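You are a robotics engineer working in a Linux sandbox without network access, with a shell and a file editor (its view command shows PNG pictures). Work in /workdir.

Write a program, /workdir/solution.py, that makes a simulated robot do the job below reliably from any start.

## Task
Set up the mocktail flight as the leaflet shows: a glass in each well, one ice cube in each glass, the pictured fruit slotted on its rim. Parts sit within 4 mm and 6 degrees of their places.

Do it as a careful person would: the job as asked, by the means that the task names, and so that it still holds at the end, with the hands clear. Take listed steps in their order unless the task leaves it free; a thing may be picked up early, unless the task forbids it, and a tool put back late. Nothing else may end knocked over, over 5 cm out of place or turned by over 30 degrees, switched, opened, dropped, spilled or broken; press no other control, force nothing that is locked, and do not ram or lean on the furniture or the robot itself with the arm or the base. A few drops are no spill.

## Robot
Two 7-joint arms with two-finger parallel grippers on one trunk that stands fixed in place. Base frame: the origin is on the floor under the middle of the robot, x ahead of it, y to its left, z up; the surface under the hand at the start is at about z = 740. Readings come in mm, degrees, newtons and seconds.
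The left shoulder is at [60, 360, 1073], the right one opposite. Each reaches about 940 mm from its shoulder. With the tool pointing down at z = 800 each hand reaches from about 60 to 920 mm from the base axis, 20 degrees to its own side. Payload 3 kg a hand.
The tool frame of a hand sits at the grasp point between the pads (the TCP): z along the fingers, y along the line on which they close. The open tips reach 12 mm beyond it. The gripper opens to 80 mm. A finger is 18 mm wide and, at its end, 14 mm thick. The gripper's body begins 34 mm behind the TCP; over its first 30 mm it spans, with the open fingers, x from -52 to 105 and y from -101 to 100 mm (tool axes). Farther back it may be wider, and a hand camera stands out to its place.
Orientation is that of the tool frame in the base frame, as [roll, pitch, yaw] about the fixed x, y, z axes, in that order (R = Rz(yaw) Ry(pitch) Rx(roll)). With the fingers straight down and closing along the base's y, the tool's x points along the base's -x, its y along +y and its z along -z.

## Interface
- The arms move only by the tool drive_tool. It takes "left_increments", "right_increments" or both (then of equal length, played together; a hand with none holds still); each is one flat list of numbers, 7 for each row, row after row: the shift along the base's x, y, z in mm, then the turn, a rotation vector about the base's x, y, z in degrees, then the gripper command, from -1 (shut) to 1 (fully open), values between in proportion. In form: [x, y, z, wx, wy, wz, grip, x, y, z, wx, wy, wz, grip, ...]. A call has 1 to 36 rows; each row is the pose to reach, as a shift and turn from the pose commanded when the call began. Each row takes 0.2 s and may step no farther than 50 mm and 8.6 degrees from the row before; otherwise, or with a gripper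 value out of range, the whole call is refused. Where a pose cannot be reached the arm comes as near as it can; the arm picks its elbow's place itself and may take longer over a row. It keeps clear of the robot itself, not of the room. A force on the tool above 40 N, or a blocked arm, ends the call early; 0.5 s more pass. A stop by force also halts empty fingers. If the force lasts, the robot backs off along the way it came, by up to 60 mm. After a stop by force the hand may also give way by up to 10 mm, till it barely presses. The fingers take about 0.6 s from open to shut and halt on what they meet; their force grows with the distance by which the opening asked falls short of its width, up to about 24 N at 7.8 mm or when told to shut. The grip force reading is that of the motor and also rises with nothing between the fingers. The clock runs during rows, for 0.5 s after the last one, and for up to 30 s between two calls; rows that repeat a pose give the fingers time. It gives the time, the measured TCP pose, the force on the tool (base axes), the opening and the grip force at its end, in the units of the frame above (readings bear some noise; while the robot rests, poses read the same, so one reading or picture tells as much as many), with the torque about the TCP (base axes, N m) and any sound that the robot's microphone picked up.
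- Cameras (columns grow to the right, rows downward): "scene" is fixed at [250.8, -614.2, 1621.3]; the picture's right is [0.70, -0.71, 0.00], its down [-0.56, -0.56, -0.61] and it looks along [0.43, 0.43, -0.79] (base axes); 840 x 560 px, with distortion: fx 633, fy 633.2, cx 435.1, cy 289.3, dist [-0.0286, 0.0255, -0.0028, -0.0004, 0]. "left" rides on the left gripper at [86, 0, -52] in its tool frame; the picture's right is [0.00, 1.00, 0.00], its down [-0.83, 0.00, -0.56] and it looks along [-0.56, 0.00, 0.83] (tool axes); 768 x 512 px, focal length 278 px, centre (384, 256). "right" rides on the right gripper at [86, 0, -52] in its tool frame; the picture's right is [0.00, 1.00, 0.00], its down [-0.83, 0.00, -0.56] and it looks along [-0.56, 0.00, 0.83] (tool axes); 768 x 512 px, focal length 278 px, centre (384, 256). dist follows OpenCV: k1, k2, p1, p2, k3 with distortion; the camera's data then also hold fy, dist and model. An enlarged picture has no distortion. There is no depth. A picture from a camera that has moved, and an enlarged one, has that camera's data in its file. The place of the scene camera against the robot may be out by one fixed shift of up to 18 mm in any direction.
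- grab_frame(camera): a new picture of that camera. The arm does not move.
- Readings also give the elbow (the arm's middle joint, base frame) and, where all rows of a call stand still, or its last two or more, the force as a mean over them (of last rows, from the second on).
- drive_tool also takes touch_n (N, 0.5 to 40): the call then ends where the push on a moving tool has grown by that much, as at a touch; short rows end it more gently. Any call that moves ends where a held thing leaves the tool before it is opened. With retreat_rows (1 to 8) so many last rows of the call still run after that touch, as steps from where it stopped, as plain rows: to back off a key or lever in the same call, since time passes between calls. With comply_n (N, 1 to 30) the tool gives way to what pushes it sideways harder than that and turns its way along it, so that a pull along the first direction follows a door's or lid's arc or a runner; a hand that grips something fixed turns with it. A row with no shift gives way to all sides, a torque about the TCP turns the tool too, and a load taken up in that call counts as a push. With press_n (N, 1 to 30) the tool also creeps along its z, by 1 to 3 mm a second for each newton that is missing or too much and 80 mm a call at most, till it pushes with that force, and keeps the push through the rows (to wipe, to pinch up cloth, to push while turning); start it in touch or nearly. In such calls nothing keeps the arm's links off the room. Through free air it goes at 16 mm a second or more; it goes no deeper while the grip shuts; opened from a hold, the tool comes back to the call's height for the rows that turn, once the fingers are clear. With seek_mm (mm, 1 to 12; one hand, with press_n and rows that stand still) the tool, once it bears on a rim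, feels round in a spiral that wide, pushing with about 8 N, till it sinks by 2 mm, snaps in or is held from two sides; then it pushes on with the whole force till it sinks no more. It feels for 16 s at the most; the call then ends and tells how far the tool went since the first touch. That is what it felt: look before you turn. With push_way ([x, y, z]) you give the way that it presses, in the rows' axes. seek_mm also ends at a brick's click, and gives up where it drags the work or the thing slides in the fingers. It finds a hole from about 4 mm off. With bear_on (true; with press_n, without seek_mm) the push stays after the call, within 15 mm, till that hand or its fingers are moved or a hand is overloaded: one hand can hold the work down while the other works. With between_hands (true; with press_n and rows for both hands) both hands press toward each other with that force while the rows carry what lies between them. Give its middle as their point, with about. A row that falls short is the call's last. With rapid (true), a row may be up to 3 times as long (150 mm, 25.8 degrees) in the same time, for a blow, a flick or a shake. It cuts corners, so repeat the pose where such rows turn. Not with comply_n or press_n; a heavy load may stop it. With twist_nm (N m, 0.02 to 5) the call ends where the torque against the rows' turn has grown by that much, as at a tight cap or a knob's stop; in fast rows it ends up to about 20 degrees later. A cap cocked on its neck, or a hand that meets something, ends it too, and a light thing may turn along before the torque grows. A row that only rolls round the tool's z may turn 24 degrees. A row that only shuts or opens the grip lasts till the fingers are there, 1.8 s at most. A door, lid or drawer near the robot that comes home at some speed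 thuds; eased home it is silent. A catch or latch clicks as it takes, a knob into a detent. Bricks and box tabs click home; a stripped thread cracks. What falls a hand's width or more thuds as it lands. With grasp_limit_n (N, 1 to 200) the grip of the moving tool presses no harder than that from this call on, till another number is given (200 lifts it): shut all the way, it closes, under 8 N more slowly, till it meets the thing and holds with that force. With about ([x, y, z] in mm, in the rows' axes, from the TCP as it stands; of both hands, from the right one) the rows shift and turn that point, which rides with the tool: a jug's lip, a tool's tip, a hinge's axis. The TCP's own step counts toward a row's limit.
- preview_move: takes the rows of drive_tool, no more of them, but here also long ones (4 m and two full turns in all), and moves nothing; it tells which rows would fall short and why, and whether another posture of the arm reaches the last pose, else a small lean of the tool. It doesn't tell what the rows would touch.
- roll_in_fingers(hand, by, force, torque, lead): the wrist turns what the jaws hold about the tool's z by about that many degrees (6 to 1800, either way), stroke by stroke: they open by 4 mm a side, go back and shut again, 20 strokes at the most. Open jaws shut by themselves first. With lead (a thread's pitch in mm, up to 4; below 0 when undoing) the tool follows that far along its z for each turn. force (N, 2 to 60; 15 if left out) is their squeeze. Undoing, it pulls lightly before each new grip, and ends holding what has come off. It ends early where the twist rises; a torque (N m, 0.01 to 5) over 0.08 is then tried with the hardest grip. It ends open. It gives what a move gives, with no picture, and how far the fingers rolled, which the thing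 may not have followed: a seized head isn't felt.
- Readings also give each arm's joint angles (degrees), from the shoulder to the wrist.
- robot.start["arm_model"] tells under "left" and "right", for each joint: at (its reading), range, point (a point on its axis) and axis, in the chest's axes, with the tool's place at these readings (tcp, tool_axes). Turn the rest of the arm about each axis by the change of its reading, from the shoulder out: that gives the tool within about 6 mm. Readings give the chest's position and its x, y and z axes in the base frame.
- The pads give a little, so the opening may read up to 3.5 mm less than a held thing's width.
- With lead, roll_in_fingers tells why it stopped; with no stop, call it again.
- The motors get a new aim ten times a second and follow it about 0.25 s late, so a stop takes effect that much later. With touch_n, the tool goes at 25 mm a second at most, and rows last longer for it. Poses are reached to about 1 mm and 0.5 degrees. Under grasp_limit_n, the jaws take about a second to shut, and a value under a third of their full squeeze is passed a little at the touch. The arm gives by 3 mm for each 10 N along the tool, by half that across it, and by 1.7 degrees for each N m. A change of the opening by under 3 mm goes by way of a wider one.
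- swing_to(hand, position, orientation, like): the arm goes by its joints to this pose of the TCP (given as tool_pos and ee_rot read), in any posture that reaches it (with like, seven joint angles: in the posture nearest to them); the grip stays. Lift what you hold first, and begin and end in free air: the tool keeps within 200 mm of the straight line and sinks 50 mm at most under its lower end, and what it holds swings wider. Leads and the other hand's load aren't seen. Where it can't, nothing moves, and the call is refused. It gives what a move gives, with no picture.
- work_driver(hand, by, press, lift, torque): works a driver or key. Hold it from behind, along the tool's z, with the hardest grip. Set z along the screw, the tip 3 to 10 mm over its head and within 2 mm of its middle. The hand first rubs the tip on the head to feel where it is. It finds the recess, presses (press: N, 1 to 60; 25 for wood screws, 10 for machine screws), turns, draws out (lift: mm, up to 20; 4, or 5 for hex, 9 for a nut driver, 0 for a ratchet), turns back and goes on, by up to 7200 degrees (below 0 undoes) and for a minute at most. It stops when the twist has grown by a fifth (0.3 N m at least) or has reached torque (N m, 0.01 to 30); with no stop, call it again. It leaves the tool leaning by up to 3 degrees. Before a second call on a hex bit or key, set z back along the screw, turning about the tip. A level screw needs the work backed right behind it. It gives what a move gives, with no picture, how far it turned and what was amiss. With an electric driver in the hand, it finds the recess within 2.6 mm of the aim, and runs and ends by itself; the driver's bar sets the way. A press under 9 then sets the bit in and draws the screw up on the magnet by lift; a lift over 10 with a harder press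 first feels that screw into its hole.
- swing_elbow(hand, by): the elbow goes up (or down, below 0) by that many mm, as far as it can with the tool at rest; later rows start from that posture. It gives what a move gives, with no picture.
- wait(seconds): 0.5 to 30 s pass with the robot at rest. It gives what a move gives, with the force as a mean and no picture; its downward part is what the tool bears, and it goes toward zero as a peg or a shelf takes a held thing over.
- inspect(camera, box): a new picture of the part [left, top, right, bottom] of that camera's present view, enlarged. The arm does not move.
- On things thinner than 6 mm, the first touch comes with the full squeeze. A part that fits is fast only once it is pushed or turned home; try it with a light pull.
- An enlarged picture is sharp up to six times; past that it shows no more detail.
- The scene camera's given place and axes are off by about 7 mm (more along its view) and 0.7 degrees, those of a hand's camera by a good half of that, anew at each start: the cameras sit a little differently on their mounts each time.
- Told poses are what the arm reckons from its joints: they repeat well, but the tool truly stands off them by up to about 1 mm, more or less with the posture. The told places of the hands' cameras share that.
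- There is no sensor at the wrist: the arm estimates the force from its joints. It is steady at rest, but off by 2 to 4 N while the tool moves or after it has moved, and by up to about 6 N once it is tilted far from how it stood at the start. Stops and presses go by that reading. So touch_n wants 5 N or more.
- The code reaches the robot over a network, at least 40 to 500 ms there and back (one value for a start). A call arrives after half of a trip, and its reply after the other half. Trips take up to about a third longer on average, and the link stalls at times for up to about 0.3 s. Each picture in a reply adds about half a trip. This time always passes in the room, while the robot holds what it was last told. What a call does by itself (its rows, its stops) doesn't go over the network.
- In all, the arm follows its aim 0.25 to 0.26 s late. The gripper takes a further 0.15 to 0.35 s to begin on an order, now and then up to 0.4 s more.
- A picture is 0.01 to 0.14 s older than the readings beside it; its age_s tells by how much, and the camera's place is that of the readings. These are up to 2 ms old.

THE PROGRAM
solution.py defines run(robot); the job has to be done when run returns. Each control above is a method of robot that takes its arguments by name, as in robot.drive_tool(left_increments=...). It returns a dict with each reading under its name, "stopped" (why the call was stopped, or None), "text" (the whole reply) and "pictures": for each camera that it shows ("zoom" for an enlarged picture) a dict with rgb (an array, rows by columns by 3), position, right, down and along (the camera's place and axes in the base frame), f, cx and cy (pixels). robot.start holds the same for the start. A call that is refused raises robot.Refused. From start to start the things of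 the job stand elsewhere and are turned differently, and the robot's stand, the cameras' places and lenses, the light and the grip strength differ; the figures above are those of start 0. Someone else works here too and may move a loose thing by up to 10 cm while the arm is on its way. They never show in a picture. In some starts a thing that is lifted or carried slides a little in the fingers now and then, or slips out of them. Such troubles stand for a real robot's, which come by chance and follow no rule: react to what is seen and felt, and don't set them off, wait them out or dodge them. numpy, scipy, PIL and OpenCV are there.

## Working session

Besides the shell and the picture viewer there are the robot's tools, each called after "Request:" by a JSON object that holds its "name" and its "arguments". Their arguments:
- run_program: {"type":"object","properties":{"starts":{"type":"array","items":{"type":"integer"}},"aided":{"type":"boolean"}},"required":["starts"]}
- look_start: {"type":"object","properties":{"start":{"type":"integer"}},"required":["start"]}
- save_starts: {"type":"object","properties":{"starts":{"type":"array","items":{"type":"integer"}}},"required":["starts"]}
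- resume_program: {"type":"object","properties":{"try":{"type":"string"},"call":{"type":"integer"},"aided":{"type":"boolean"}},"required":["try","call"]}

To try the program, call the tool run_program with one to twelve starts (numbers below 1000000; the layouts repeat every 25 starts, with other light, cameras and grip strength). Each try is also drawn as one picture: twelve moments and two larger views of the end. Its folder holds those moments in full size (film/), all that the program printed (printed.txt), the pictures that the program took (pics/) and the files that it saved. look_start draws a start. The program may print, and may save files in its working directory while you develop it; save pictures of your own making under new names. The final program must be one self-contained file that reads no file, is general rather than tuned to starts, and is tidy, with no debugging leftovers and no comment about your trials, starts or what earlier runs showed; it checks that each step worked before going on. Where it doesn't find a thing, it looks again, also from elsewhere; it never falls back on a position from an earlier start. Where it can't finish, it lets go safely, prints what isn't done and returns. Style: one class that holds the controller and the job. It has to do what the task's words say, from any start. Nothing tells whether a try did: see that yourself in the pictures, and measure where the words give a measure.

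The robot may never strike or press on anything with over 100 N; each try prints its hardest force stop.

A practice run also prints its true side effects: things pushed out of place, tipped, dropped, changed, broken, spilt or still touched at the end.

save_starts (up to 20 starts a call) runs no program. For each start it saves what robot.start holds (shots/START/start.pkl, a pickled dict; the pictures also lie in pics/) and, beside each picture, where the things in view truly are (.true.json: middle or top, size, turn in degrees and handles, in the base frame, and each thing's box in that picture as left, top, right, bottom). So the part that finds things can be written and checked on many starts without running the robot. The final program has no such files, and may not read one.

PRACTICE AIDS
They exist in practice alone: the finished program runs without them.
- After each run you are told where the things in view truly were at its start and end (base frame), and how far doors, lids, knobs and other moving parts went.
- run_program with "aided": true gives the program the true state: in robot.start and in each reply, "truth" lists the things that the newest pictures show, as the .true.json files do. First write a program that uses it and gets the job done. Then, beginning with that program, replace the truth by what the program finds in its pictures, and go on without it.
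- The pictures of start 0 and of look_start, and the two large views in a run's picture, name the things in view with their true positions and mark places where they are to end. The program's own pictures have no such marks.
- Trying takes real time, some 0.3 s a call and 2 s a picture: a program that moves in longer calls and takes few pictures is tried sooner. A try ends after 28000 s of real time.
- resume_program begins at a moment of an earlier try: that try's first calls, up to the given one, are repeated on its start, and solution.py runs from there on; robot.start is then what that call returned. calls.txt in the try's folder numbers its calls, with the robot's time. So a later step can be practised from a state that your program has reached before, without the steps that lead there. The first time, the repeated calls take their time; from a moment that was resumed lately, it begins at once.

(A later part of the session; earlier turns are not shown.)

```bash
cd /workdir && cat dev/p3_plan.py
```

```text
    # ---------------------------------------------------------------- planning

    @staticmethod
    def body_points():
        """Points on the hand behind its fingers, in the tool's frame."""
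        blocks = (((-19, 19), (-102, 102), (-48, -34), 7), ((-23, 23), (-102, 102), (-100, -55), 9),
                  ((-52, -31), (-18, 18), (-82, -47), 6), ((20, 64), (-24, 24), (-95, -55), 10),
                  ((64, 110), (-24, 24), (-95, -38), 8), ((-45, 45), (-45, 45), (-207, -105), 15))
        points = []
        for *spans, spacing in blocks:
            block = lattice(*(np.linspace(a, b, round((b - a) / spacing) + 1) for a, b in spans))
            points.append(block[((block == block.min(0)) | (block == block.max(0))).any(1)])
        return np.vstack(points)

    @staticmethod
    def finger_points(opening):
        x, out, z, side = lattice((-9, -3, 3, 9), (0, 0.33, 0.67, 1), np.arange(12, -31, -6), (-1, 1)).T
        y = opening / 2 + 15 * out + np.interp(z, (-30, -6), (13, 0))
        return np.stack([x, side * y, z], 1)

    @staticmethod
    def wrist_points(hand, pos, rot):
        """Points under the wrist, which is wide on its inner side, for the postures that the arm may choose."""
        along = rot[:, 2]
        flange = pos - HAND_LENGTH * along
        across = unit(np.cross(flange - SHOULDER * [1, SIDE[hand], 1], along))
        balls = np.outer((0, -45, -90), SIDE[hand] * across) - WRIST_OFFSET * np.cross(along, across)
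        balls = np.vstack([balls @ turn(SIDE[hand] * swing * along).T for swing in (-20, 10, 40, 70)])
        underside = unit(np.vstack([-UP, circle(-UP, 0.6, 6), circle(-UP, 2.5, 10)]))
        return (flange + balls[:, None] + WRIST_RADIUS * underside).reshape(-1, 3)

    def well(self, index, z=WELL_FLOOR):
        return to_world(self.board, [WELL_PITCH * (index - 2.5), WELL_Y, z - BOARD_TOP])

    def place_for(self, kind, index, angle=0):
        """The part as the leaflet shows it at this well, or turned from there by an angle about the well."""
        rim = WELL_FLOOR + GLASS_HEIGHT
        z = rim - GLASS_DEPTH + CUBE_HALF[2] if kind == "cube" else rim
        heading = yaw_of(self.board.rot) + angle
        seat = FRUIT_SEAT * (kind in FRUITS) * yawed(heading)[:, 0]
        place = thing_at(kind, self.well(index, z) + seat, wrap(heading + 90, 180))
        place.well = index
        return place

    def block_of(self, part):
        if part.kind == "glass" and lean_of(part.rot) < 15:
            return [*part.pos[:2], 0, 0, 0, GLASS_RADIUS + 0.5, part.pos[2]]
        level = thing_at(part.kind, part.pos, yaw_of(part.rot))
        corners = to_local(level, to_world(part, self.corners(part.kind)))
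        low, high = corners.min(0), corners.max(0)
        return self.block_on(level, (low + high)[:2] / 2, (high - low)[:2] / 2, part.pos[2] + high[2])

    @staticmethod
    def block_on(frame, middle, half, top):
        return [*to_world(frame, [*middle, 0])[:2], yaw_of(frame.rot), *half, 0, top]

    def board_blocks(self):
        return [self.block_on(self.board, (0, 0), BOARD_HALF, BOARD_TOP),
                self.block_on(self.board, (-BOARD_HALF[0] - HANDLE_HALF[0], 0), HANDLE_HALF, BOARD_TOP)]

    def furnishing_blocks(self):
        """Upright blocks round all but the board and the parts: x, y, yaw, two half sizes, rounding and top."""
        blocks = [[800, side * (max(side * self.table[:, 1]) + 230), 0, 600, 200, 0, 1500] for side in (-1, 1)]
        if self.rack:
            blocks.append(self.block_on(self.rack, (0, 0), RACK_HALF, RACK_TOP))
            blocks += [self.block_on(self.rack, (0, y), (FIN_HALF, 2), FIN_TOP) for y in FIN_YS]
        if self.tray:
            x, y = TRAY_HALF
            blocks.append(self.block_on(self.tray, (0, 0), TRAY_HALF, TABLE))
            for a, b in product((-1, 1), (-1, 1)):
                rim = (((x - 3, 0), (5, y - 14)), ((0, y - 3), (x - 14, 5)), ((x - 9, y - 9), (5, 5)))
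                blocks += [self.block_on(self.tray, np.multiply(middle, (a, b)), half, TRAY_TOP) for middle, half in rim]
        if self.leaflet:
            blocks += [self.block_on(self.leaflet, (back + 100, 0), (100, self.leaflet.half_width), TABLE + height)
                       for back, height in ((-4, 45), (22, 100), (54, 260))]
        return blocks

    def known_parts(self, but=None):
        placed = [self.place_for(*key) for key in self.placed if not (but and key == (but.kind, but.well))]
        return [part for part in self.loose if part is not but] + placed

    def obstacles(self, but=None):
        return np.array(self.furnishing_blocks() + self.board_blocks() + [self.block_of(part) for part in self.known_parts(but)])

    @staticmethod
    def room_beside(points, blocks):
        """Level distance of each point from each block, below zero over it."""
        dx, dy = (points[:, None, k] - blocks[:, k] for k in (0, 1))
        cos, sin = np.cos(np.radians(blocks[:, 2])), np.sin(np.radians(blocks[:, 2]))
        a, b = abs(cos * dx + sin * dy) - blocks[:, 3], abs(cos * dy - sin * dx) - blocks[:, 4]
        return np.hypot(np.maximum(a, 0), np.maximum(b, 0)) + np.minimum(np.maximum(a, b), 0) - blocks[:, 5]

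    def clearance(self, points, blocks):
        beside, above = self.room_beside(points, blocks), points[:, 2:] - blocks[:, 6]
        return np.hypot(np.maximum(beside, 0), np.maximum(above, 0)).min(initial=99)

    def strain(self, hand, pos, rot):
        """Zero for a pose that the arm takes with ease, rising toward its limits, and infinite beyond them."""
        arm = pos - SHOULDER * [1, SIDE[hand], 1]
        along = rot[:, 2]
        flange = arm - HAND_LENGTH * along
        wrist = flange - WRIST_OFFSET * unit(flange - flange @ along * along)
        span = np.linalg.norm(wrist)
        at_wrist = np.arccos(np.clip((FOREARM ** 2 + span ** 2 - UPPER_ARM ** 2) / (2 * FOREARM * span), -1, 1))
        bend = np.degrees(np.arccos(wrist @ along / span) - at_wrist) - FOREARM_KINK
        outward = SIDE[hand] * (self.winding(hand, rot) - heading_of(arm))
        sideways = abs(along @ unit(np.cross(UP, arm)))
        shares = np.array([(span - 685) / 27, (-19 - bend) / 10, (-12 - outward) / 10,
                           (outward - 30) / 170, (sideways - 0.3) / 0.27])
        misses = sum(apart(pos, pose.pos) < 40 and np.trace(rot.T @ pose.rot) > 2.95 for pose in self.unreached[hand])
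        return np.inf if shares.max() > 1 else 2 * (np.maximum(shares, 0) ** 2).sum() + 8 * misses

    @staticmethod
    def width_of(kind):
        if kind in FRUITS:
            return 2 * FRUITS[kind].radius
        return {"glass": 2 * GLASS_RADIUS, "cube": 2 * CUBE_HALF[0], "web": WELL_PITCH - 2 * WELL_RADIUS}[kind]

    @staticmethod
    def fingertip_drop(rot, opening=0.0):
        return -(lattice((-9, 9), (-opening / 2 - 10, opening / 2 + 10), (12,)) @ rot[2]).min()

    def ways_to_hold(self, part, purpose):
        """Heading, tilt, height of the tool over the part's origin, opening and drawback of each possible grip."""
        width, yaw = self.width_of(part.kind), wrap(yaw_of(part.rot), 180)
        for tilt in TILTS:
            drop = self.fingertip_drop(tool_rot(0, tilt))
            if purpose == "slide":
                if part.kind in FRUITS or not 0 < tilt < 24:
                    yield from ((heading, tilt, drop, 6, 0) for heading in range(-180, 180, 10))
            elif part.kind == "glass":
                yield from ((heading, tilt, -4, width + 14, 0) for heading in range(-96, 97, 6))
            elif part.kind == "web":
                yield yaw, tilt, drop - 6.5, width + 16, 0
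            elif part.kind in FRUITS:
                on_rim = purpose == "pick" and part.well is not None
                yield yaw, tilt, drop + 1.5 if on_rim else 15.5 if FRUITS[part.kind].wedge else 5, width + 12, 0
            else:
                slants, depths = ((0, -12, 12, -24, 24), (15, 7)) if purpose == "pick" else ((0,), (15,))
                for side, slant, depth in product(range(0, 360, 90), slants, depths):
                    rise, opening = CUBE_HALF[2] + drop - depth, width + 11 + abs(slant) / 3.3
                    yield yaw + side + slant, tilt, rise, opening, abs(slant) / 2 + (depth < 10) * (3 + tilt / 10)

    def all_grips(self, part, blocks, purpose):
        """The grips for which a hand has room and reach where the part is, the cheapest first."""
        rim = WELL_FLOOR + GLASS_HEIGHT
        over_glass = part.well is not None and part.kind != "glass"
        near = blocks[(self.room_beside(part.pos[None], blocks)[0] < 200) & (blocks[:, 6] > (rim + 8) * over_glass)]
        grips = []
        for heading, tilt, rise, opening, drawback in self.ways_to_hold(part, purpose):
            rot, pos = tool_rot(heading, tilt), at_height(part.pos, rim + 17 if over_glass else part.pos[2] + rise)
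            strains = {hand: max(self.strain(hand, pos, rot), self.strain(hand, at_height(pos, rim + 88), rot)) for hand in SIDE}
            if min(strains.values()) == np.inf:
                continue
            hand_room = self.clearance(np.vstack([self.body, self.finger_points(opening)]) @ rot.T + pos, near)
            for hand in (hand for hand in SIDE if strains[hand] < np.inf):
                room = min(hand_room, self.clearance(self.wrist_points(hand, pos, rot), blocks))
                cost = drawback + strains[hand] + (max(0, 11 - room) / 4) ** 2 + abs(tilt - 30) / 30
                if room > 2.5:
                    grips.append(Record(hand=hand, heading=heading, tilt=tilt, rise=rise, opening=opening, cost=cost))
        return sorted(grips, key=lambda grip: grip.cost)

    def grips(self, part, blocks, purpose):
        """The best grip for each hand and tilt."""
        return {(grip.hand, grip.tilt): grip for grip in self.all_grips(part, blocks, purpose)[::-1]}

    def grip_to_turn(self, glass, angle):
        """A grip in which the glass can be turned in its well, and how much of the angle it allows."""
        grips = self.all_grips(glass, self.obstacles(but=glass), "pick")
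        pairs = [(a, b) for a in grips for b in grips if (a.hand, a.tilt) == (b.hand, b.tilt)]
        if not pairs:
            raise RuntimeError("no hand has room to turn the glass")
        a, b = min(pairs, key=lambda pair: pair[0].cost + pair[1].cost + abs(pair[1].heading - pair[0].heading - angle) / 3)
        return a, np.clip(angle, b.heading - a.heading - 3, b.heading - a.heading + 3)

    @staticmethod
    def link(picks, puts):
        """The cheapest two grips, one to begin and one to end with, that are filed under the same key."""
        legs = [Record(pick=picks[key], put=puts[key], cost=picks[key].cost + puts[key].cost) for key in picks if key in puts]
        return min(legs, key=lambda leg: leg.cost, default=Record(cost=np.inf))

    def free_fins(self, kind):
        places = [thing_at(kind, at_height(to_world(self.rack, [x, y, 0]), FIN_TOP), yaw_of(self.rack.rot))
                  for x in (-36, -18, 0, 18, 36) for y in FIN_YS if self.rack]
        return [place for place in places if all(apart(place.pos, other.pos) > 30 for other in self.loose if other.kind != kind)]

    def free_spots(self, blocks, least, ample):
        """Spots on the table with room round them, best in the middle between the arms."""
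        spots = lattice(range(560, 821, 15), range(-330, 331, 15), (TABLE,))
        room = self.room_beside(spots, blocks).min(1)
        merit = np.minimum(room, ample) - 0.25 * abs(spots[:, 1]) - 0.1 * abs(spots[:, 0] - 690)
        chosen = []
        for k in np.argsort(-merit):
            if room[k] > least and self.edge_room(spots[k]) > least + 20 and all(apart(spots[k], spot) > 44 for spot in chosen):
                chosen.append(spots[k])
        return chosen

    def resting_places(self, part, blocks):
        """Free places where the part can stand for a while: on the table, or for a fruit on the rack."""
        if part.kind in FRUITS:
            return self.free_fins(part.kind)
        half = self.width_of(part.kind) / 2
        spots = self.free_spots(blocks, half + 16, half + 55)[:14]
        return [thing_at(part.kind, spot - UP * self.corners(part.kind)[:, 2].min()) for spot in spots]

    def plan(self, parts, goal):
        """The part that is best taken to the goal, and its way there as pairs of leg and place."""
        puts = self.grips(goal, self.obstacles(but=goal), "put")
        picks = [self.grips(part, self.obstacles(but=part), "pick") for part in parts]
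        legs = [self.link(grips, puts) for grips in picks]
        plans = [Record(part=part, way=[(leg, goal)], cost=leg.cost) for part, leg in zip(parts, legs)]
        blocks = self.obstacles(but=parts[0] if len(parts) == 1 else None)
        for tried, rest in enumerate(self.resting_places(goal, blocks)):
            if min(plan.cost for plan in plans) < RELAY_COST + tried:
                break
            there = self.grips(rest, blocks, "put")
            onward = self.link(there, puts)
            for part, grips in zip(parts, picks):
                leg = self.link(grips, there)
                plans.append(Record(part=part, way=[(leg, rest), (onward, goal)], cost=leg.cost + onward.cost + RELAY_COST))
        return self.cheapest(plans)

    @staticmethod
    def cheapest(plans):
        best = min(plans, key=lambda plan: plan.cost, default=Record(cost=np.inf))
        if best.cost == np.inf:
            raise RuntimeError("no hand has room and reach for it")
        return best

    def lift_over(self, points, blocks, berth):
        """How far the points have to rise to be over all blocks that they come this near."""
        return (blocks[:, 6] - points[:, 2:])[self.room_beside(points, blocks) < berth].max(initial=-np.inf)

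    def arm_points(self, hand, pose):
        return np.vstack([to_world(pose, self.body), self.wrist_points(hand, pose.pos, pose.rot)])

    def low_path(self, hand, end):
        """Poses that carry the load no higher than need be, and round what is in the way rather than over it."""
        def height_for_load(pose):
            return pose.pos[2] + 12 + self.lift_over(to_world(pose, load), blocks, 14)

        def height_for_arm(pose):
            return pose.pos[2] + 12 + self.lift_over(self.arm_points(hand, pose), blocks, 22)

        start, held, blocks = self.aim[hand], self.held[hand], self.obstacles()
        load = np.vstack([to_world(held, self.corners(held.kind)), *self.finger_blocks(self.span[hand])])
        floor, middle = min(start.pos[2], end.pos[2]), self.line(hand, start, end, 1)
        ways = []
        for share, aside in product((0.25, 0.5, 0.75), (0, -40, 40, -80, 80, -130, 130)):
            via = middle[int(share * len(middle))]
            via = Record(pos=via.pos + aside * unit(np.cross(UP, end.pos - start.pos)), rot=via.rot)
            poses = [start, *self.line(hand, start, via, 20), *self.line(hand, via, end, 20)]
            lifts = np.array([max(height_for_load(pose) - floor, 0) for pose in poses])
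            risks = [(self.ground(pose.pos) > TABLE) + max(0, 60 - self.edge_room(pose.pos)) / 6
                     + min(self.strain(hand, pose.pos, pose.rot), 50) for pose in poses]
            length = apart(start.pos, via.pos) + apart(via.pos, end.pos)
            ways.append(Record(poses=poses, cost=length * np.mean(1 + lifts / 12 + risks)))
        poses = self.cheapest(ways).poses
        heights = [max(height_for_load(pose), height_for_arm(pose)) for pose in poses]
        ramps = maximum_filter(heights, 3) - 20 * abs(np.subtract.outer(*[np.arange(len(poses))] * 2))
        stops = [Record(pos=at_height(pose.pos, z), rot=pose.rot) for pose, z in zip(poses, ramps.max(1, initial=floor))]
        return [pose for a, b in zip([start, *stops], [*stops, end]) for pose in self.line(hand, a, b, 22)]

    def is_near(self, part, points, gap):
        return self.clearance(points, np.array([self.block_of(part)])) < gap

    def plan_aside(self, parts, swept):
        """The part that is best moved out of a space, and its way to a resting place."""
        plans = []
        for part in parts:
            blocks = self.obstacles(but=part)
            picks = self.grips(part, blocks, "pick")
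            for rest in [rest for rest in self.resting_places(part, blocks) if not self.is_near(rest, swept, 15)][:4]:
                leg = self.link(picks, self.grips(rest, blocks, "put"))
                plans.append(Record(part=part, way=[(leg, rest)], cost=leg.cost))
        return self.cheapest(plans)

    def strain_round(self, hand, pose):
        """The strain at a pose and on the way down to it."""
        return max(self.strain(hand, pos, pose.rot) for pos in (pose.pos, at_height(pose.pos, TABLE + 150)))

    def least_lift(self, hand, pose, opening, blocks, berth):
        """How far the hand has to rise from a pose so as to touch nothing."""
        points = np.vstack([to_world(pose, self.finger_points(opening)) - UP, self.arm_points(hand, pose) - 5 * UP])
        return max(self.lift_over(points, blocks, berth), TABLE - points[:, 2].min())

    def holds_on_stray(self, part):
        """Heading, point of contact, width, drawback and the part as it is then held, for a part that lies any way."""
        normal = part.rot[:, 0]
        facing = heading_of(part.rot[:, 2] if part.kind == "glass" or is_flat(part) else normal)
        if part.kind == "glass":
            for twist, (down, drawback) in product((0, 180), ((14, 0), (38, 2))):
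                yield facing + twist, to_world(part, -down * UP), 2 * GLASS_RADIUS, drawback, part
            return
        outline = to_world(part, self.fruit_profile(part.kind))
        for twist in range(0, 360, 15 if FRUITS[part.kind].wedge else 18):
            across = outline @ yawed(facing + twist)[:, 1]
            a, b = outline[[across.argmin(), across.argmax()]]
            at_slot = abs(unit(a - b) @ part.rot[:, 2]) > 0.97 and not FRUITS[part.kind].wedge
            if np.linalg.norm(a - b) < np.hypot(np.ptp(across), 14) and not at_slot:
                yield facing + twist, (a + b) / 2, np.ptp(across), 2 * (np.linalg.norm(a - b) - np.ptp(across)), part
        level = yawed(facing)[:, 1]
        if not (is_flat(part) or FRUITS[part.kind].wedge):
            shoulders = middle_of(part) + FRUIT_HALF_THICKNESS * normal[2] * normal + 9 * unit(UP - normal[2] * normal)
            yield from ((facing + twist, shoulders, self.width_of(part.kind), 3, part) for twist in (0, 180))
        raised = turn(np.degrees(np.arcsin(np.clip(normal[2], -1, 1))) * level)
        for twist, aside in product((-90, 90), (0, -1, 1)) if not is_flat(part, 45) else ():
            top = outline[(outline @ (UP + aside * level)).argmax()]
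            top = top + 11 * unit(middle_of(part) - top)
            pinched = Record(kind=part.kind, pos=top + raised @ (part.pos - top), rot=raised @ part.rot)
            yield facing + twist, top, 2 * FRUIT_HALF_THICKNESS, 1 + abs(aside), pinched

    def stray_grips(self, part, blocks):
        """The poses in which a hand has room and reach to take a stray part, the cheapest first."""
        grips, rolls = [], (0, -16, 16, -26, 26, -34, 34) if part.kind == "glass" else (0,)
        for hold, tilt, roll, hand in product(self.holds_on_stray(part), STRAY_TILTS, rolls, SIDE):
            heading, point, width, drawback, held = hold
            rot, opening = turn(roll * part.rot[:, 2]) @ tool_rot(heading, tilt), max(width + 12, 26)
            pose = Record(pos=point - rot @ [-np.clip(tilt / 4, -5, 5), 0, 8.5], rot=rot)
            cost = drawback + abs(roll) / 8 + self.strain_round(hand, pose)
            if cost == np.inf:
                continue
            lift, wary_lift = (max(self.least_lift(hand, pose, opening, blocks, berth), -5) for berth in (2.5, 8))
            pose.pos[2] += lift
            held = seen_from(pose, held)
            if lift < (5 if part.kind == "glass" else 2) and to_world(held, self.corners(part.kind))[:, 2].min() > -31:
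                cost += (lift + 5) / 3 + 3 * (wary_lift > lift + 1)
                grips.append(Record(hand=hand, pose=pose, tilt=tilt, width=width, opening=opening, held=held, cost=cost))
        return sorted(grips, key=lambda grip: grip.cost)

    def best_move(self, moves, blocks):
        """Of moves that are given as grip, place and drawback, the cheapest one that the hand has room and reach for."""
        best = Record(cost=np.inf)
        for grip, place, drawback in sorted(moves, key=lambda move: move[0].cost + move[2]):
            rot, cost = place.rot @ grip.held.rot.T, grip.cost + drawback
            if cost >= best.cost:
                break
            pose = Record(pos=place.pos - rot @ grip.held.pos, rot=rot)
            cost += self.strain_round(grip.hand, pose)
            if cost < best.cost and self.least_lift(grip.hand, pose, grip.opening, blocks, 7) < 1.5:
                best = Record(grip=grip, place=place, cost=cost)
        return best

    def resting(self, kind, spot, rot):
        """A part in this attitude with its middle over a spot, touching the table."""
        part = part_round(kind, spot, rot)
        part.pos[2] = TABLE - (self.corners(kind) @ rot[2]).min()
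        return part

    def plan_righting(self, grips, beds, blocks):
        """The move that turns a stray part nearly upright and sets it down: a glass on a bed, a fruit on a fin."""
        moves = []
        for grip, tilt in product(grips, STRAY_TILTS):
            kind, rot = grip.held.kind, tool_rot(0, tilt) @ grip.held.rot
            lean = lean_of(rot)
            if kind == "glass" and lean < GLASS_RIGHTING_LEAN:
                moves += [(grip, self.resting(kind, bed, yawed(heading) @ rot), (lean / 12) ** 2 + rank)
                          for rank, bed in enumerate(beds) for heading in range(-48, 49, 12)]
            elif kind in FRUITS and lean < FRUIT_RIGHTING_LEAN and abs(rot[2, 1]) < 0.1:
                for fin, half_turn in product(self.free_fins(kind), (0, 180)):
                    turned = yawed(yaw_of(fin.rot) + half_turn - yaw_of(rot)) @ rot
                    pos = fin.pos + FRUIT_HALF_THICKNESS * abs(rot[2, 0]) * UP
                    moves.append((grip, Record(kind=kind, pos=pos, rot=turned, well=None), (lean / 22) ** 2 + 20 * abs(rot[2, 1])))
        return self.best_move(moves, blocks)

    def plan_laying(self, grips, bed, blocks):
        """The move that lays a stray part on a bed, or lets it tip over there, such that it can then be righted."""
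        moves = []
        for foot in range(0, 360, 30):
            lying = self.resting(grips[0].held.kind, bed, leaning(foot, 90))
            onward = self.plan_righting(self.stray_grips(lying, blocks), [bed], blocks).cost
            for grip, (tip, swing) in product(grips, ((0, 0), (-24, 0), (24, 0), (0, -22), (0, 22))):
                rot = tool_rot(0, grip.tilt + tip) @ turn([swing, 0, 0]) @ grip.held.rot
                normal = rot[:, 0] * np.sign(rot[2, 0])
                flat = lying.kind == "glass" or abs(grip.pose.rot[2] @ grip.held.rot[:, 0]) > 0.3
                if flat == (tip == swing == 0) and (flat or normal[2] > 0.3) and grip.tilt + tip in STRAY_TILTS:
                    fall = 0 if lying.kind == "glass" else np.degrees(np.arccos(min(normal[2], 1)))
                    fallen = turn(fall * unit(np.cross(normal, UP))) @ rot
                    place = self.resting(lying.kind, bed, yawed(foot - heading_of(-fallen[:, 2])) @ rot)
                    moves.append((grip, place, onward + abs(swing) / 10))
        return self.best_move(moves, blocks)

    def plan_stray(self, part):
        blocks = self.obstacles(but=part)
        grips, beds = self.stray_grips(part, blocks), self.free_spots(blocks, 50, 130)
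        move = self.plan_righting(grips, beds[:3], blocks)
        for bed in beds[:12:4] if grips else ():
            if move.cost == np.inf:
                move = self.plan_laying(grips, bed, blocks)
        return self.cheapest([move])

    def pick_cost(self, part, blocks):
        """How hard a cube or a lying fruit is to take. The fruit has to be turned next, so it needs a choice of grips."""
        if part.kind in FRUITS:
            return min((grip.cost / 2 for grip in self.stray_grips(part, blocks)[3:]), default=np.inf)
        return min((grip.cost for grip in self.all_grips(part, blocks, "put")), default=np.inf)

    def touch_point(self, part, shift):
        """Where the fingertips press to slide a part: on the middle of a cube, on the leading side of a flat fruit."""
        if part.kind == "cube":
            return thing_at("cube", at_height(part.pos, self.ground(part.pos) + 2 * abs(part.rot[2]) @ CUBE_HALF))
        return thing_at(part.kind, middle_of(part) + 11 * unit(shift) + FRUIT_HALF_THICKNESS * UP)

    def can_slide(self, part, shift, blocks):
        ground = self.ground(part.pos)
        track = np.linspace(part.pos, part.pos + shift, round(np.linalg.norm(shift) / 5) + 1)
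        swept = track[:, None] + self.corners(part.kind) @ part.rot.T
        room = self.room_beside(swept.reshape(-1, 3), blocks[blocks[:, 6] > ground + 1]).reshape(len(track), -1).min(1)
        return (room[1:].min() > (0.5 if part.kind == "cube" else min(0.5, room[0]))
                and self.edge_room(track[-1]) > min(40, self.edge_room(part.pos) - 0.5)
                and all(self.ground(point) == ground for point in track))

    def touch_to_slide(self, part, shift, blocks):
        """The best way to press on a part for which the hand has room at both ends of a shift."""
        point = self.touch_point(part, shift)
        starts, ends = ({(grip.hand, grip.heading, grip.tilt): grip
                         for grip in self.all_grips(thing_at(part.kind, pos), blocks, "slide")}
                        for pos in (point.pos, point.pos + shift))
        return self.link(starts, ends)

    def plan_slide(self, parts):
        """Where no part can be gripped squarely and with ease: the one that is best slid to where it can, or None."""
        best = Record(cost=min(self.pick_cost(part, self.obstacles(but=part)) for part in parts), part=None)
        for part in parts if best.cost > 2.5 else ():
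            blocks = self.obstacles(but=part)
            directions = [*circle([0, 0, 0], 1, 12), self.board.rot[:, 0], -self.board.rot[:, 0]]
            for distance, direction in product((15, 30, 50, 75, 105, 140, 190), directions):
                shift, cost = distance * direction, SLIDE_COST + distance / 50
                if cost >= best.cost or not self.can_slide(part, shift, blocks):
                    continue
                place = Record(kind=part.kind, pos=part.pos + shift, rot=part.rot, well=None)
                cost += self.pick_cost(place, blocks)
                if cost < best.cost:
                    touch = self.touch_to_slide(part, shift, blocks)
                    if cost + touch.cost / 5 < best.cost:
                        best = Record(part=part, grip=touch.pick, place=place, cost=cost + touch.cost / 5)
        return best if best.part else None

    def plan_pull(self, pull):
        """The web by which the board is best pulled, the grip on it, and points of the space that arm and board sweep."""
        def swept_by(points):
            return np.vstack([points - [back, 0, 0] for back in np.linspace(0, pull, 4)])

        outline = to_world(self.board, lattice(np.linspace(-1, 1, 55), (-1, 1), (-1,)) * [*BOARD_HALF, 19])
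        fixed = np.array(self.furnishing_blocks() + [self.block_of(part) for part in self.loose if part.kind in FRUITS])
        plans = []
        for between in (0.5, 1.5, 2.5, 3.5, 4.5):
            web = thing_at("web", self.well(between, BOARD_TOP), yaw_of(self.board.rot) + 90)
            for grip in self.all_grips(web, fixed, "pick"):
                pose = Record(pos=web.pos + grip.rise * UP, rot=tool_rot(grip.heading, grip.tilt))
                arm = swept_by(self.arm_points(grip.hand, pose))
                swept = np.vstack([arm, swept_by(outline)])
                in_the_way = sum(self.is_near(part, swept, 5) for part in self.loose)
                if self.clearance(arm, fixed) > 2:
                    plans.append(Record(web=web, grip=grip, swept=swept, cost=grip.cost + 3 * abs(between - 2.5) + 2 * in_the_way))
        return self.cheapest(plans)

    def reach_cost(self, pull):
        """The strain at the worst well, were the board so much nearer."""
        places = [self.place_for(kind, index) for index, fruit in enumerate(FRUITS) for kind in ("cube", fruit)]
        poses = [(at_height(place.pos, TABLE + 100) - [pull, 0, 0], tool_rot(yaw_of(place.rot), 38)) for place in places]
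        return max(min(self.strain(hand, *pose) for hand in SIDE) for pose in poses)

    def pull_needed(self):
        """How far the board has to come toward the robot for every well to be in easy reach."""
        if self.reach_cost(0) < 1.6:
            return 0
        return next((pull for pull in range(15, 91, 3) if self.reach_cost(pull) < (1.0 if pull < 45 else np.inf)), 45)
```

```bash
cd /workdir && cat dev/p4_job.py
```

```text
    # ---------------------------------------------------------------- taking stock

    def look_round(self):
        """Views of the whole table from both hands, each time from somewhat other places."""
        aside = yawed(137 * self.rounds)[:, 0] * [18, 35, 0] * (self.rounds > 0)
        self.rounds += 1
        views = []
        for hand in SIDE:
            self.make_way_for(hand)
            self.opening[hand] = 6.0
            for station in STATIONS:
                pos, rot = self.station(hand, *station)
                self.travel(hand, pos + aside, rot)
                views.append(self.balanced(self.look(hand)))
        return views

    def get_ready(self):
        """Takes up the working posture, corrects the cameras and notes what is on the table."""
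        pads = []
        for hand in SIDE:
            self.swing_home(hand)
        for hand in SIDE:
            self.opening[hand] = 80.0
            self.travel(hand, *self.station(hand, *STATIONS[0]))
            pads.append(self.look(hand, at=self.tool(hand).pos))
            self.calibrate_on_pads(pads[-1])
        views = self.look_for_board()
        self.calibrate_on_board(views, [self.remade(view) for view in pads])
        self.survey([self.balanced(self.remade(view)) for view in views])

    def look_for_board(self):
        for _ in range(3):
            views = self.look_round()
            board = self.find_board(views)
            if board:
                self.board = board
                return views
        raise RuntimeError("the board is not to be seen")

    def wanted(self, kind):
        return (1 if kind in FRUITS else 6) - sum(other == kind for other, _ in self.placed)

    def waiting(self, kind):
        return [part for part in self.loose if part.kind == kind]

    def forget(self, part):
        self.loose = [other for other in self.loose if other is not part]

    def note_parts(self, views):
        self.find_furnishings(views)
        glasses = [self.well(index) for kind, index in self.placed if kind == "glass"]
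        found = [part for part in self.find_glasses(views) + self.find_cubes(views) + self.find_fruits(views)
                 if all(apart(part.pos, glass) > 30 for glass in glasses)]
        self.loose = [part for kind in KINDS for part in [part for part in found if part.kind == kind][:self.wanted(kind)]]

    def missing(self):
        return [kind for kind in KINDS if len(self.waiting(kind)) < self.wanted(kind)]

    def note_strays(self, views, kinds):
        for kind in self.missing():
            mouth = self.well(list(FRUITS).index(kind), WELL_FLOOR + GLASS_HEIGHT) if kind in FRUITS else None
            if kind in kinds and kind != "cube" and (stray := self.find_stray(views, kind, mouth)):
                self.loose.append(stray)
                self.astray.add(kind)

    def survey(self, views):
        self.note_parts(views)
        self.note_strays(views, self.astray)
        if self.missing():
            views = views + self.look_round()
            self.note_parts(views)
            self.note_strays(views, KINDS)

    def examine(self, part):
        """Looks closely at a stray part from all sides, and notes how it lies."""
        middle, views = middle_of(part), []
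        hand = min(SIDE, key=lambda hand: apart(SHOULDER * [1, SIDE[hand], 1], middle))
        self.make_way_for(hand)
        self.opening[hand] = 80.0
        for eye, best_tilt in zip(circle(middle, 110, 4), (12, 18, 29, 18)):
            rots = [tool_rot(0, tilt) for tilt in sorted(TILTS, key=lambda tilt: abs(tilt - best_tilt))[:6]]
            poses = [(at_height(eye - rot @ CAMERA_PLACE, self.cruise(hand) + 20), rot) for rot in rots]
            pose = min(poses, key=lambda pose: self.strain(hand, *pose))
            if self.strain(hand, *pose) < np.inf:
                self.travel(hand, *pose)
                views.append(self.look(hand, at=middle))
        self.forget(part)
        found = self.find_stray(views, part.kind, middle) if views else None
        if not found:
            raise RuntimeError(f"the {part.kind} is not where it was")
        middle = at_height(middle_of(found), self.ground(found.pos) + FRUIT_HALF_THICKNESS)
        if is_flat(found) and middle_of(found)[2] < middle[2] + 2:
            found = part_round(found.kind, middle, leaning(heading_of(-found.rot[:, 2]), 90))
        self.loose.append(found if is_fallen(found) else thing_at(found.kind, found.pos, yaw_of(found.rot)))

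    def check_board(self, view):
        fits = [self.fit(view, self.board, within, spread=(9, 9, 3, 0.01, 0.01, 2)) for within in (0, 7)]
        board = fits[1] if (fits[1].quality - fits[0].quality) * fits[1].seen > 0.02 else fits[0]
        if board.quality < 0.45:
            raise RuntimeError("the board is not where it was")
        self.board = board

    def locate(self, view, part):
        """The part as a close view shows it, or None if it isn't there. A cube may lie on any face."""
        yaws = {"glass": (0,), "cube": range(-90, 90, 10)}.get(part.kind, range(-16, 17, 4))
        guesses = [part]
        if part.kind == "cube":
            guesses = [Record(kind="cube", pos=part.pos, rot=yawed(yaw_of(part.rot)) @ turn([0, tip, 0])) for tip in (0, 90)]
        fits = [self.fit(view, guess, within=7, yaws=yaws, spread=(20, 20, 3, 0.01, 0.01, 20)) for guess in guesses]
        found = max(fits, key=lambda fit: fit.quality - 0.02 * (lean_of(fit.rot) > 45))
        found.well = part.well
        return found if found.quality > 0.72 else None

    def locate_at_well(self, view, place):
        """The part near its place, or None. Its colour tells it from the edges and reflections of the glass."""
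        part = self.locate(view, place)
        if part and part.kind in FRUITS:
            peel = self.fruit_likeness(view, part, np.zeros((1, 3)))[0][0]
            return part if part.quality + 0.3 * np.nan_to_num(peel, nan=0.4) > 1.04 else None
        return part if part and (part.kind == "glass" or self.is_icy(view, part)) else None

    def check_waiting_glasses(self, hand):
        """Makes sure that the waiting glasses in view stand where they did, as loads pass between them."""
        view = self.look(hand)
        for glass in self.standing_glasses():
            if self.shown(view, circle(glass.pos, 30)).all() and self.fit(view, glass, within=7).quality < 0.58:
                raise RuntimeError("a glass is not where it was")

    def standing_glasses(self):
        return [glass for glass in self.waiting("glass") if not is_fallen(glass)]

    def spot(self, hand, part):
        found = self.locate(self.look(hand, at=part.pos), part)
        if not found:
            raise RuntimeError(f"the {part.kind} is not where it was")
        return found

    # ---------------------------------------------------------------- handling parts

    def approach(self, part, grip):
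        """Goes over the part and looks at it once more."""
        hand = grip.hand
        self.make_way_for(hand)
        self.opening[hand] = min(self.width_of(part.kind) + 26, 80.0)
        self.travel(hand, at_height(part.pos, self.cruise(hand)), tool_rot(grip.heading, grip.tilt))
        found = self.spot(hand, part)
        if part.kind == "cube":
            self.move(hand, found.pos + 48 * UP, step=15)
            found = self.spot(hand, found)
        if len(self.standing_glasses()) > 1:
            self.check_waiting_glasses(hand)
        return found

    def look_over_way(self, part, grip, place):
        """Looks from above at the way from a part to its place, while there are glasses that may have been moved into it."""
        if len(self.standing_glasses()) > 1 and apart(part.pos, place.pos) > 150:
            hand, (x, y, _) = grip.hand, (part.pos + place.pos) / 2
            self.make_way_for(hand)
            self.travel(hand, *self.station(hand, min(x - 60, 690), np.clip(y * SIDE[hand], 0, 400), 0, 18))
            self.check_waiting_glasses(hand)

    def shut_on(self, hand, kind, width):
        self.span[hand] = width
        self.set_opening(hand, 0.0, rows=7, grasp_limit_n=GRIP_FORCE.get(kind, FRUIT_GRIP_FORCE))
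        if self.state["stopped"]:
            self.set_opening(hand, 0.0, rows=7)
        if not self.holds(hand):
            raise RuntimeError(f"the fingers missed the {kind}")

    def grasp(self, part, grip):
        hand, kind, found = grip.hand, part.kind, self.approach(part, grip)
        heading = grip.heading + (kind != "glass") * wrap(yaw_of(found.rot) - yaw_of(part.rot), 90)
        rot = tool_rot(heading, grip.tilt)
        self.set_opening(hand, grip.opening)
        self.move(hand, at_height(found.pos, self.block_of(found)[6] + 20), rot, step=8)
        self.move(hand, found.pos + grip.rise * UP, rot, step=5, touch_n=9)
        self.shut_on(hand, kind, self.width_of(kind))
        gripped = thing_at(kind, found.pos - (found.pos - self.tool(hand).pos) @ rot[:, 1] * rot[:, 1], heading)
        gripped.well = part.well
        self.held[hand], self.way_back[hand] = seen_from(self.tool(hand), gripped), (gripped, grip)

    def slide(self, part, grip, shift):
        """Draws a part along with the fingertips pressing lightly on its top."""
        hand, touch = grip.hand, self.touch_point(part, shift).pos + grip.rise * UP
        self.set_opening(hand, grip.opening, rows=4)
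        self.move(hand, touch + 5 * UP, step=5)
        unloaded = self.state[hand + "_contact_force"][2]
        for depth in (2, 3, 4) if part.kind == "cube" else np.arange(0, 4, 0.5):
            self.move(hand, touch - depth * UP, step=2)
            if self.state[hand + "_contact_force"][2] > unloaded + (3.5 if part.kind == "cube" else 2.5):
                break
        self.move(hand, at_height(touch + shift, self.aim[hand].pos[2]), step=3)
        self.move(hand, self.aim[hand].pos + 8 * UP, step=3)

    def slide_cube(self, cube, grip, place):
        found = self.approach(cube, grip)
        self.slide(found, grip, place.pos - found.pos)
        self.opening[grip.hand] = 60.0
        self.move(grip.hand, place.pos + 60 * UP, step=8)
        vars(cube).update(vars(self.spot(grip.hand, place)))

    def slide_fruit(self, fruit, grip, place):
        hand, shift = grip.hand, place.pos - fruit.pos
        self.make_way_for(hand)
        self.opening[hand] = grip.opening
        self.travel(hand, self.touch_point(fruit, shift).pos + 45 * UP, tool_rot(grip.heading, grip.tilt))
        self.slide(fruit, grip, shift)
        fruit.pos = place.pos

    def pick_up(self, part, grip):
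        self.grasp(part, grip)
        self.forget(part)
        if part.kind in FRUITS:
            self.placed.discard((part.kind, part.well))
        self.move(grip.hand, self.aim[grip.hand].pos + 36 * UP, step=8)

    def load_shown(self, view):
        """The held part as the view shows it, or None."""
        part = placed_in(view.tool, self.held[view.hand])
        squash, twist = min(1.0, (view.width + 0.3) / self.width_of(part.kind)), 0.01 if part.kind == "glass" else 3
        for within, sunk in ((2, 0), (8, 0), (8, 6), (8, 12), (15, 0)):
            guess = Record(kind=part.kind, pos=part.pos - sunk * UP, rot=part.rot)
            found = self.fit(view, guess, within, spread=(3, 3, 3, 3, 3, twist), squash=squash)
            if lean_of(part.rot.T @ found.rot) < (4.5 if part.kind == "cube" else 2.5):
                found = self.fit(view, guess, within, spread=(3, 3, 3, 0.01, 0.01, twist), squash=squash)
            if found.quality > 0.75 and abs(to_local(view.tool, found.pos)[1]) < 1.2:
                return found
        return None

    def look_at_load(self, hand):
        """Notes how the part lies in the fingers now, if need be against another background; returns the view without it."""
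        start = self.aim[hand]
        self.check_hold(hand)
        for higher in (0, 35, 65):
            if higher:
                self.move(hand, start.pos + higher * UP, step=12)
            view = self.look(hand, at=self.tool(hand).pos - 25 * UP, zoom=1.7)
            found = self.load_shown(view)
            if found:
                self.held[hand] = seen_from(view.tool, found)
                if higher:
                    self.move(hand, start.pos, step=12)
                return self.without(view, to_world(found, self.corners(found.kind)))
        raise RuntimeError("it lies badly in the fingers")

    def tool_for(self, hand, place, grip, above=0.0):
        """The tool's position and orientation that bring the held part so far above a place."""
        held = self.held[hand]
        heading = grip.heading + (place.kind != "glass") * wrap(yaw_of(place.rot) - grip.heading, 90)
        rot = yawed(heading - yaw_of(place.rot)) @ place.rot @ held.rot.T
        return place.pos + above * UP - rot @ held.pos, rot

    def place_shown(self, view, kind, index):
        """The place of a part at a well, going by the board and the glass as the view shows them."""
        self.check_board(view)
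        place, glass = self.place_for(kind, index), self.place_for("glass", index)
        if kind != "glass":
            found = self.locate(view, glass)
            if not found:
                self.placed.discard(("glass", index))
                self.astray.add("glass")
                raise RuntimeError("the glass is not to be seen in its well")
            place.pos += found.pos - glass.pos
        return place

    def lower(self, place, grip):
        """Lowers the held part till it is seated or the fingers are just over the rim; tells whether it got there."""
        hand, kind = grip.hand, place.kind
        pos, rot = self.tool_for(hand, place, grip, -2 if kind == "glass" else 0.5)
        if place.well is not None and kind != "glass":
            rim = place.pos[2] + (GLASS_DEPTH - CUBE_HALF[2]) * (kind == "cube")
            pos[2] = max(pos[2], rim + self.fingertip_drop(rot, grip.opening) + 1)
        foot = to_world(self.held[hand], -GLASS_HEIGHT * (kind == "glass") * UP)
        self.home_in(hand, pos, rot, foot, (18, 16, 14.5, 13) if kind == "glass" else (11, 8, 5.5, 4))
        self.try_move(hand, at_height(self.aim[hand].pos, pos[2]), step=3, touch_n=6)
        return self.tool(hand).pos[2] < pos[2] + 6

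    def let_go(self, hand):
        self.held[hand] = None
        self.set_opening(hand, max(self.span[hand] + 9, 24), rows=4)
        self.move(hand, at_height(self.aim[hand].pos, max(self.cruise(hand), self.aim[hand].pos[2] + 30)), step=10)

    def over(self, place, grip):
        """The pose from which the held part and its place are both in view."""
        heights = {"glass": 22, "cube": 20 if place.well is None else 76}
        return self.tool_for(grip.hand, place, grip, heights.get(place.kind, 40))

    def put_down(self, place, grip):
        """Seats the held part, beginning over its place."""
        for _ in range(3):
            view = self.look_at_load(grip.hand)
            if place.well is not None:
                place = self.place_shown(view, place.kind, place.well)
< truncated lines 294-307 >
...ip.opening
        self.travel(hand, pose.pos + 45 * UP, pose.rot)
        self.home_in(hand, pose.pos, pose.rot, np.zeros(3), (36, 34, 32))
        self.try_move(hand, at_height(self.aim[hand].pos, pose.pos[2]), step=4, touch_n=7)
        if self.tool(hand).pos[2] > pose.pos[2] + 1:
            self.move(hand, at_height(self.aim[hand].pos, self.tool(hand).pos[2] + 0.8), step=2)
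        self.shut_on(hand, place.kind, grip.width)
        origin = Record(**vars(placed_in(pose, grip.held)), well=None)
        self.held[hand] = seen_from(self.tool(hand), origin)
        self.forget(part)
        self.way_back[hand] = origin, Record(hand=hand, heading=yaw_of(origin.rot))
        put = Record(hand=hand, heading=yaw_of(place.rot))
        pos, rot = self.over(place, put)
        self.move(hand, at_height(pose.pos, max(pose.pos[2] + 36, pos[2])), step=8)
        self.convey(hand, pos, rot)
        if not self.lower(place, put):
            raise RuntimeError("it does not go down into its place")
        self.let_go(hand)
        if place.kind == "glass" and lean_of(place.rot) < GLASS_RIGHTING_LEAN:
            place = thing_at("glass", at_height(to_world(place, -GLASS_HEIGHT * UP), TABLE + GLASS_HEIGHT))
        self.loose.append(place)

    def inspect_place(self, kind, index):
        """Looks straight down at a well; gives the part seen there, or None, and its place."""
        place = self.place_for(kind, index)
        poses = [(hand, at_height(place.pos - rot @ self.mount[hand].pos, self.cruise(hand) + 6), rot)
                 for hand in SIDE for rot in (tool_rot(yaw_of(place.rot), 34),)]
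        hand, pos, rot = min(poses, key=lambda pose: self.strain(*pose) + apart(self.aim[pose[0]].pos, pose[1]) / 100)
        self.make_way_for(hand)
        self.opening[hand] = 80.0
        self.travel(hand, pos, rot)
        view = self.look(hand, at=place.pos)
        self.check_board(view)
        angles = sorted(range(-180, 180, 18), key=abs) if kind in FRUITS else (0,)
        found = next(filter(None, (self.locate_at_well(view, self.place_for(kind, index, angle)) for angle in angles)), None)
        if not found:
            self.placed.discard((kind, index))
            return None, self.place_shown(view, kind, index)
        self.placed.add((kind, index))
        self.loose = [part for part in self.loose if apart(part.pos, found.pos) > 20]
        if kind in FRUITS:
            view = self.without(view, to_world(found, self.corners(kind)))
        return found, self.place_shown(view, kind, index)

    def way_to(self, part, place):
        """The level shift that takes a part to its place. The rim holds a fruit's slot, so that it can only be off along the rim."""
        way = at_height(place.pos - part.pos, 0)
        return way @ place.rot[:, 0] * place.rot[:, 0] if part.kind in FRUITS and np.linalg.norm(way) < 6 else way

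    def misfit(self, part, place):
        """How far a part sits from its place, going by its glass or by its well, and by how much it has to be turned."""
        shift = max(np.linalg.norm(self.way_to(part, aim)) for aim in (place, self.place_for(part.kind, place.well)))
        return np.array([shift, (part.kind != "glass") * wrap(yaw_of(place.rot) - yaw_of(part.rot), 90)])

    def grip_in_place(self, part):
        """The best grip on a part at its well. The farther the hand leans, the better its camera sees into the glass."""
        grips = self.all_grips(part, self.obstacles(but=part), "pick")
        if not grips:
            raise RuntimeError("no hand has room to set it right")
        return min(grips, key=lambda grip: grip.cost - grip.tilt / 8 + apart(self.aim[grip.hand].pos, part.pos) / 200)

    def turn_glass(self, glass, angle):
        """Turns a glass in its well, and with it the cube."""
        grip, angle = self.grip_to_turn(glass, angle)
        self.grasp(glass, grip)
        glass, turned = self.way_back[grip.hand][0], Record(**{**vars(grip), "heading": grip.heading + angle})
        for hold, above in ((grip, 2.5), (turned, 2.5), (turned, 0)):
            self.move(grip.hand, *self.tool_for(grip.hand, glass, hold, above), step=2)
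        self.let_go(grip.hand)

    def reseat_glass(self, glass, rock=False):
        grip, place = self.grip_in_place(glass), self.place_for("glass", glass.well)
        self.pick_up(glass, grip)
        if rock:
            self.rock_glass(grip)
        self.move(grip.hand, *self.over(place, grip), step=8)
        self.put_down(place, grip)

    def rock_glass(self, grip):
        """Tips the held glass for a moment, again and again, till the cube in it has slid to the middle."""
        hand, rot = grip.hand, self.aim[grip.hand].rot
        angle, steepest = ROCKING_ANGLES
        pos = min((self.aim[hand].pos + [-back, 0, 10] for back in (0, 25, 50)),
                  key=lambda pos: max(self.strain(hand, pos, rot @ turn([0, tip, 0])) for tip in (-11, 11)))
        self.move(hand, pos, step=8)
        self.look_at_load(hand)
        middle = placed_in(self.held[hand], thing_at("cube", (CUBE_HALF[2] - GLASS_DEPTH) * UP))
        before = None
        for _ in range(12):
            place = placed_in(self.tool(hand), middle)
            way = at_height(place.pos - self.spot(hand, thing_at("cube", place.pos)).pos, 0)
            if np.linalg.norm(way) < 1.4:
                return
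            if before is not None:
                slid = np.linalg.norm(way - before)
                angle = min(steepest, angle + (0.6 if slid < 0.9 else -0.6 if slid > 2.6 else 0))
            axis, before = angle * np.cross(UP, unit(way)), way
            if not self.drive({hand: [Record(pos=pos, rot=turn(axis * share / 3) @ rot) for share in (1, 2, 3, 3, 2, 1, 0)]}):
                raise RuntimeError("the glass cannot be rocked")

    def straighten_fruit(self, fruit, place):
        """Takes a fruit that sits askew on its rim by its shoulders and sets it right."""
        grip = self.grip_in_place(fruit)
        self.grasp(fruit, grip)
        aim, angle = self.aim[grip.hand], self.misfit(fruit, place)[1]
        self.move(grip.hand, aim.pos + self.way_to(fruit, place) + 0.5 * UP, yawed(angle) @ aim.rot, step=1)
        self.let_go(grip.hand)

    # ---------------------------------------------------------------- the job

    def recover(self):
        """After a mishap: puts back what is held, lifts the hands clear and takes stock anew."""
        for hand in SIDE:
            if self.held[hand]:
                self.put_back(hand)
            elif self.aim[hand].pos[2] < TABLE + 140:
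                self.set_opening(hand, max(self.opening[hand], self.state[hand + "_grip_width"] + 8), rows=4)
            self.try_move(hand, at_height(self.aim[hand].pos, max(self.aim[hand].pos[2], TABLE + 200)), step=12)
            self.unwind(hand)

    def put_back(self, hand):
        """Returns the held part to where it came from or, failing that, sets it down where it is."""
        place, grip = self.way_back[hand]
        pos, rot = self.tool_for(hand, place, grip, 40)
        try:
            self.unwind(hand)
            if apart(pos, self.aim[hand].pos) > 8:
                self.travel(hand, pos, rot)
            self.lower(place, grip)
        except RuntimeError:
            if not self.held[hand]:
                raise
            self.try_move(hand, at_height(self.aim[hand].pos, TABLE + 16), step=5, touch_n=6)
        self.let_go(hand)

    def attempt(self, name, step, *arguments):
        """Carries out a step of the job. After a mishap it looks at the table anew and tries again, unless that keeps recurring."""
        troubles = []
        while len(troubles) < 6 and all(troubles.count(trouble) < 3 for trouble in troubles):
            try:
                if self.troubled:
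                    self.recover()
                    if self.table is not None:
                        self.survey(self.look_for_board())
                    self.troubled = False
                step(*arguments)
                return True
            except (RuntimeError, ValueError, self.robot.Refused) as trouble:
                print(f"{name}: {trouble}")
                troubles.append(str(trouble))
                self.troubled = True
        return False

    def carry(self, plan):
        part = plan.part
        for leg, place in plan.way:
            self.look_over_way(part, leg.pick, place)
            self.pick_up(part, leg.pick)
            self.convey(leg.put.hand, *self.over(place, leg.put))
            self.put_down(place, leg.put)
            if place.well is None:
                part = self.spot(leg.put.hand, place)
                self.loose.append(part)

    def ready(self, kind):
        """The waiting parts of a kind that can be taken in the usual way. If there is none, a stray one is stood up."""
        for _ in range(5):
            if not self.waiting(kind):
                raise RuntimeError("none is to be seen")
            if kind in self.astray and (kind in FRUITS or all(map(is_fallen, self.waiting(kind)))):
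                self.examine(self.waiting(kind)[0])
            parts = [part for part in self.waiting(kind) if not is_fallen(part)]
            if parts and (kind not in FRUITS or self.grips(parts[0], self.obstacles(but=parts[0]), "pick")):
                return parts
            stray = self.waiting(kind)[0]
            if is_flat(stray, 30) and (slide := self.plan_slide([stray])):
                self.slide_fruit(stray, slide.grip, slide.place)
            else:
                self.shift_stray(stray)
        raise RuntimeError("it cannot be stood up")

    def fetch(self, kind, index):
        """Brings a part to its well, unless one has come to be there by a mishap."""
        if kind in self.astray and self.inspect_place(kind, index)[0]:
            return
        if not self.placed and self.reach_cost(0) == np.inf:
            self.bring_board_in_reach()
        parts = self.ready(kind)
        if kind == "cube" and (slide := self.plan_slide(parts)):
            self.slide_cube(slide.part, slide.grip, slide.place)
        self.carry(self.plan(parts, self.place_for(kind, index)))

    def serve(self, kind, index):
        """Sees to it that a part is at its well, looks how it sits there and sets it right."""
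        if kind != "glass" and ("glass", index) not in self.placed:
            self.serve("glass", index)
        if (kind, index) not in self.placed:
            self.fetch(kind, index)
        for tried in range(6):
            self.sound.discard((kind, index))
            part, place = self.inspect_place(kind, index)
            if not part:
                self.astray.add(kind)
                raise RuntimeError("it did not stay in its place")
            misfit = self.misfit(part, place)
            off_place, askew = abs(misfit) > (AIMED_FIT.get(kind, FRUIT_AIMED_FIT) if tried < 3 else ASKED_FIT)
            if not (off_place or askew):
                self.sound.add((kind, index))
                return
            if kind in FRUITS and misfit[0] > 8:
                self.carry(self.plan([part], place))
            elif kind in FRUITS:
                self.straighten_fruit(part, place)
            elif kind == "glass":
                self.reseat_glass(part)
            elif off_place:
                self.reseat_glass(self.place_for("glass", index), rock=True)
            else:
                self.turn_glass(self.place_for("glass", index), misfit[1])
        raise RuntimeError("it will not sit straight")

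    def pull_board(self, web, grip, pull):
        """Draws the board toward the robot, pinching the web between two wells."""
        hand, rot = grip.hand, tool_rot(grip.heading, grip.tilt)
        self.make_way_for(hand)
        self.opening[hand] = grip.opening
        self.travel(hand, web.pos + 45 * UP, rot)
        web = seen_from(self.board, web)
        self.check_board(self.look(hand))
        self.move(hand, to_world(self.board, web.pos) + grip.rise * UP, step=5, touch_n=7)
        if abs(self.set_opening(hand, 0.0, rows=6, grasp_limit_n=FULL_FORCE) - self.width_of("web")) > 6:
            raise RuntimeError("the fingers missed the board")
        self.move(hand, self.aim[hand].pos - [pull + 3, 0, 0], step=3)
        self.set_opening(hand, grip.opening, rows=4)
        self.move(hand, at_height(self.aim[hand].pos, self.cruise(hand)), step=12)

    def bring_board_in_reach(self):
        for _ in range(3):
            pull = self.pull_needed()
            if not pull:
                return
            plan = self.plan_pull(pull)
            while in_the_way := [part for part in self.loose if self.is_near(part, plan.swept, 5)]:
                self.carry(self.plan_aside(in_the_way, plan.swept))
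            self.pull_board(plan.web, plan.grip, pull)
            self.survey(self.look_for_board())

    def order_of(self, step):
        """Kind and well of the parts of a step, in such an order that little is carried over other things."""
        if step in ("glass", "cube"):
            source = np.mean([part.pos for part in self.waiting(step)] or [self.board.pos], axis=0)
            return [(step, index) for index in sorted(range(6), key=lambda index: -apart(self.well(index), source))]
        nearness = {part.kind: part.pos[0] for part in self.loose}
        return [(kind, list(FRUITS).index(kind)) for kind in sorted(step, key=lambda kind: nearness.get(kind, 0))]

    def serve_all(self, parts):
        """Serves these parts in turn, and comes back to any that failed once another is out of its way."""
        left_at = {}
        for kind, index in parts * 2:
            has_base = kind == "glass" or ("glass", index) in self.placed
            if has_base and (kind, index) not in self.sound and left_at.get((kind, index)) != len(self.sound):
                self.attempt(f"{kind} for well {index + 1}", self.serve, kind, index)
                left_at[kind, index] = len(self.sound)

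    def withdraw(self):
        self.recover()
        for hand in SIDE:
            self.park(hand)

    def build(self):
        if self.attempt("looking round", self.get_ready):
            self.attempt("board", self.bring_board_in_reach)
            for step in LEAFLET_STEPS:
                self.serve_all(self.order_of(step))
            for index, kind in enumerate(FRUITS):
                if (kind, index) in self.sound:
                    self.attempt(f"last look at well {index + 1}", self.serve, kind, index)
        self.troubled = False
        if not self.attempt("clearing the hands", self.withdraw):
            print("Not done: the hands are not clear.")
        undone = [f"{kind} for well {index + 1}" for index, fruit in enumerate(FRUITS)
                  for kind in ("glass", "cube", fruit) if (kind, index) not in self.sound & self.placed]
        print("Not done: " + ", ".join(undone) + "." if undone else "The flight is set up.")


def run(robot):
    FlightBuilder(robot).build()
```

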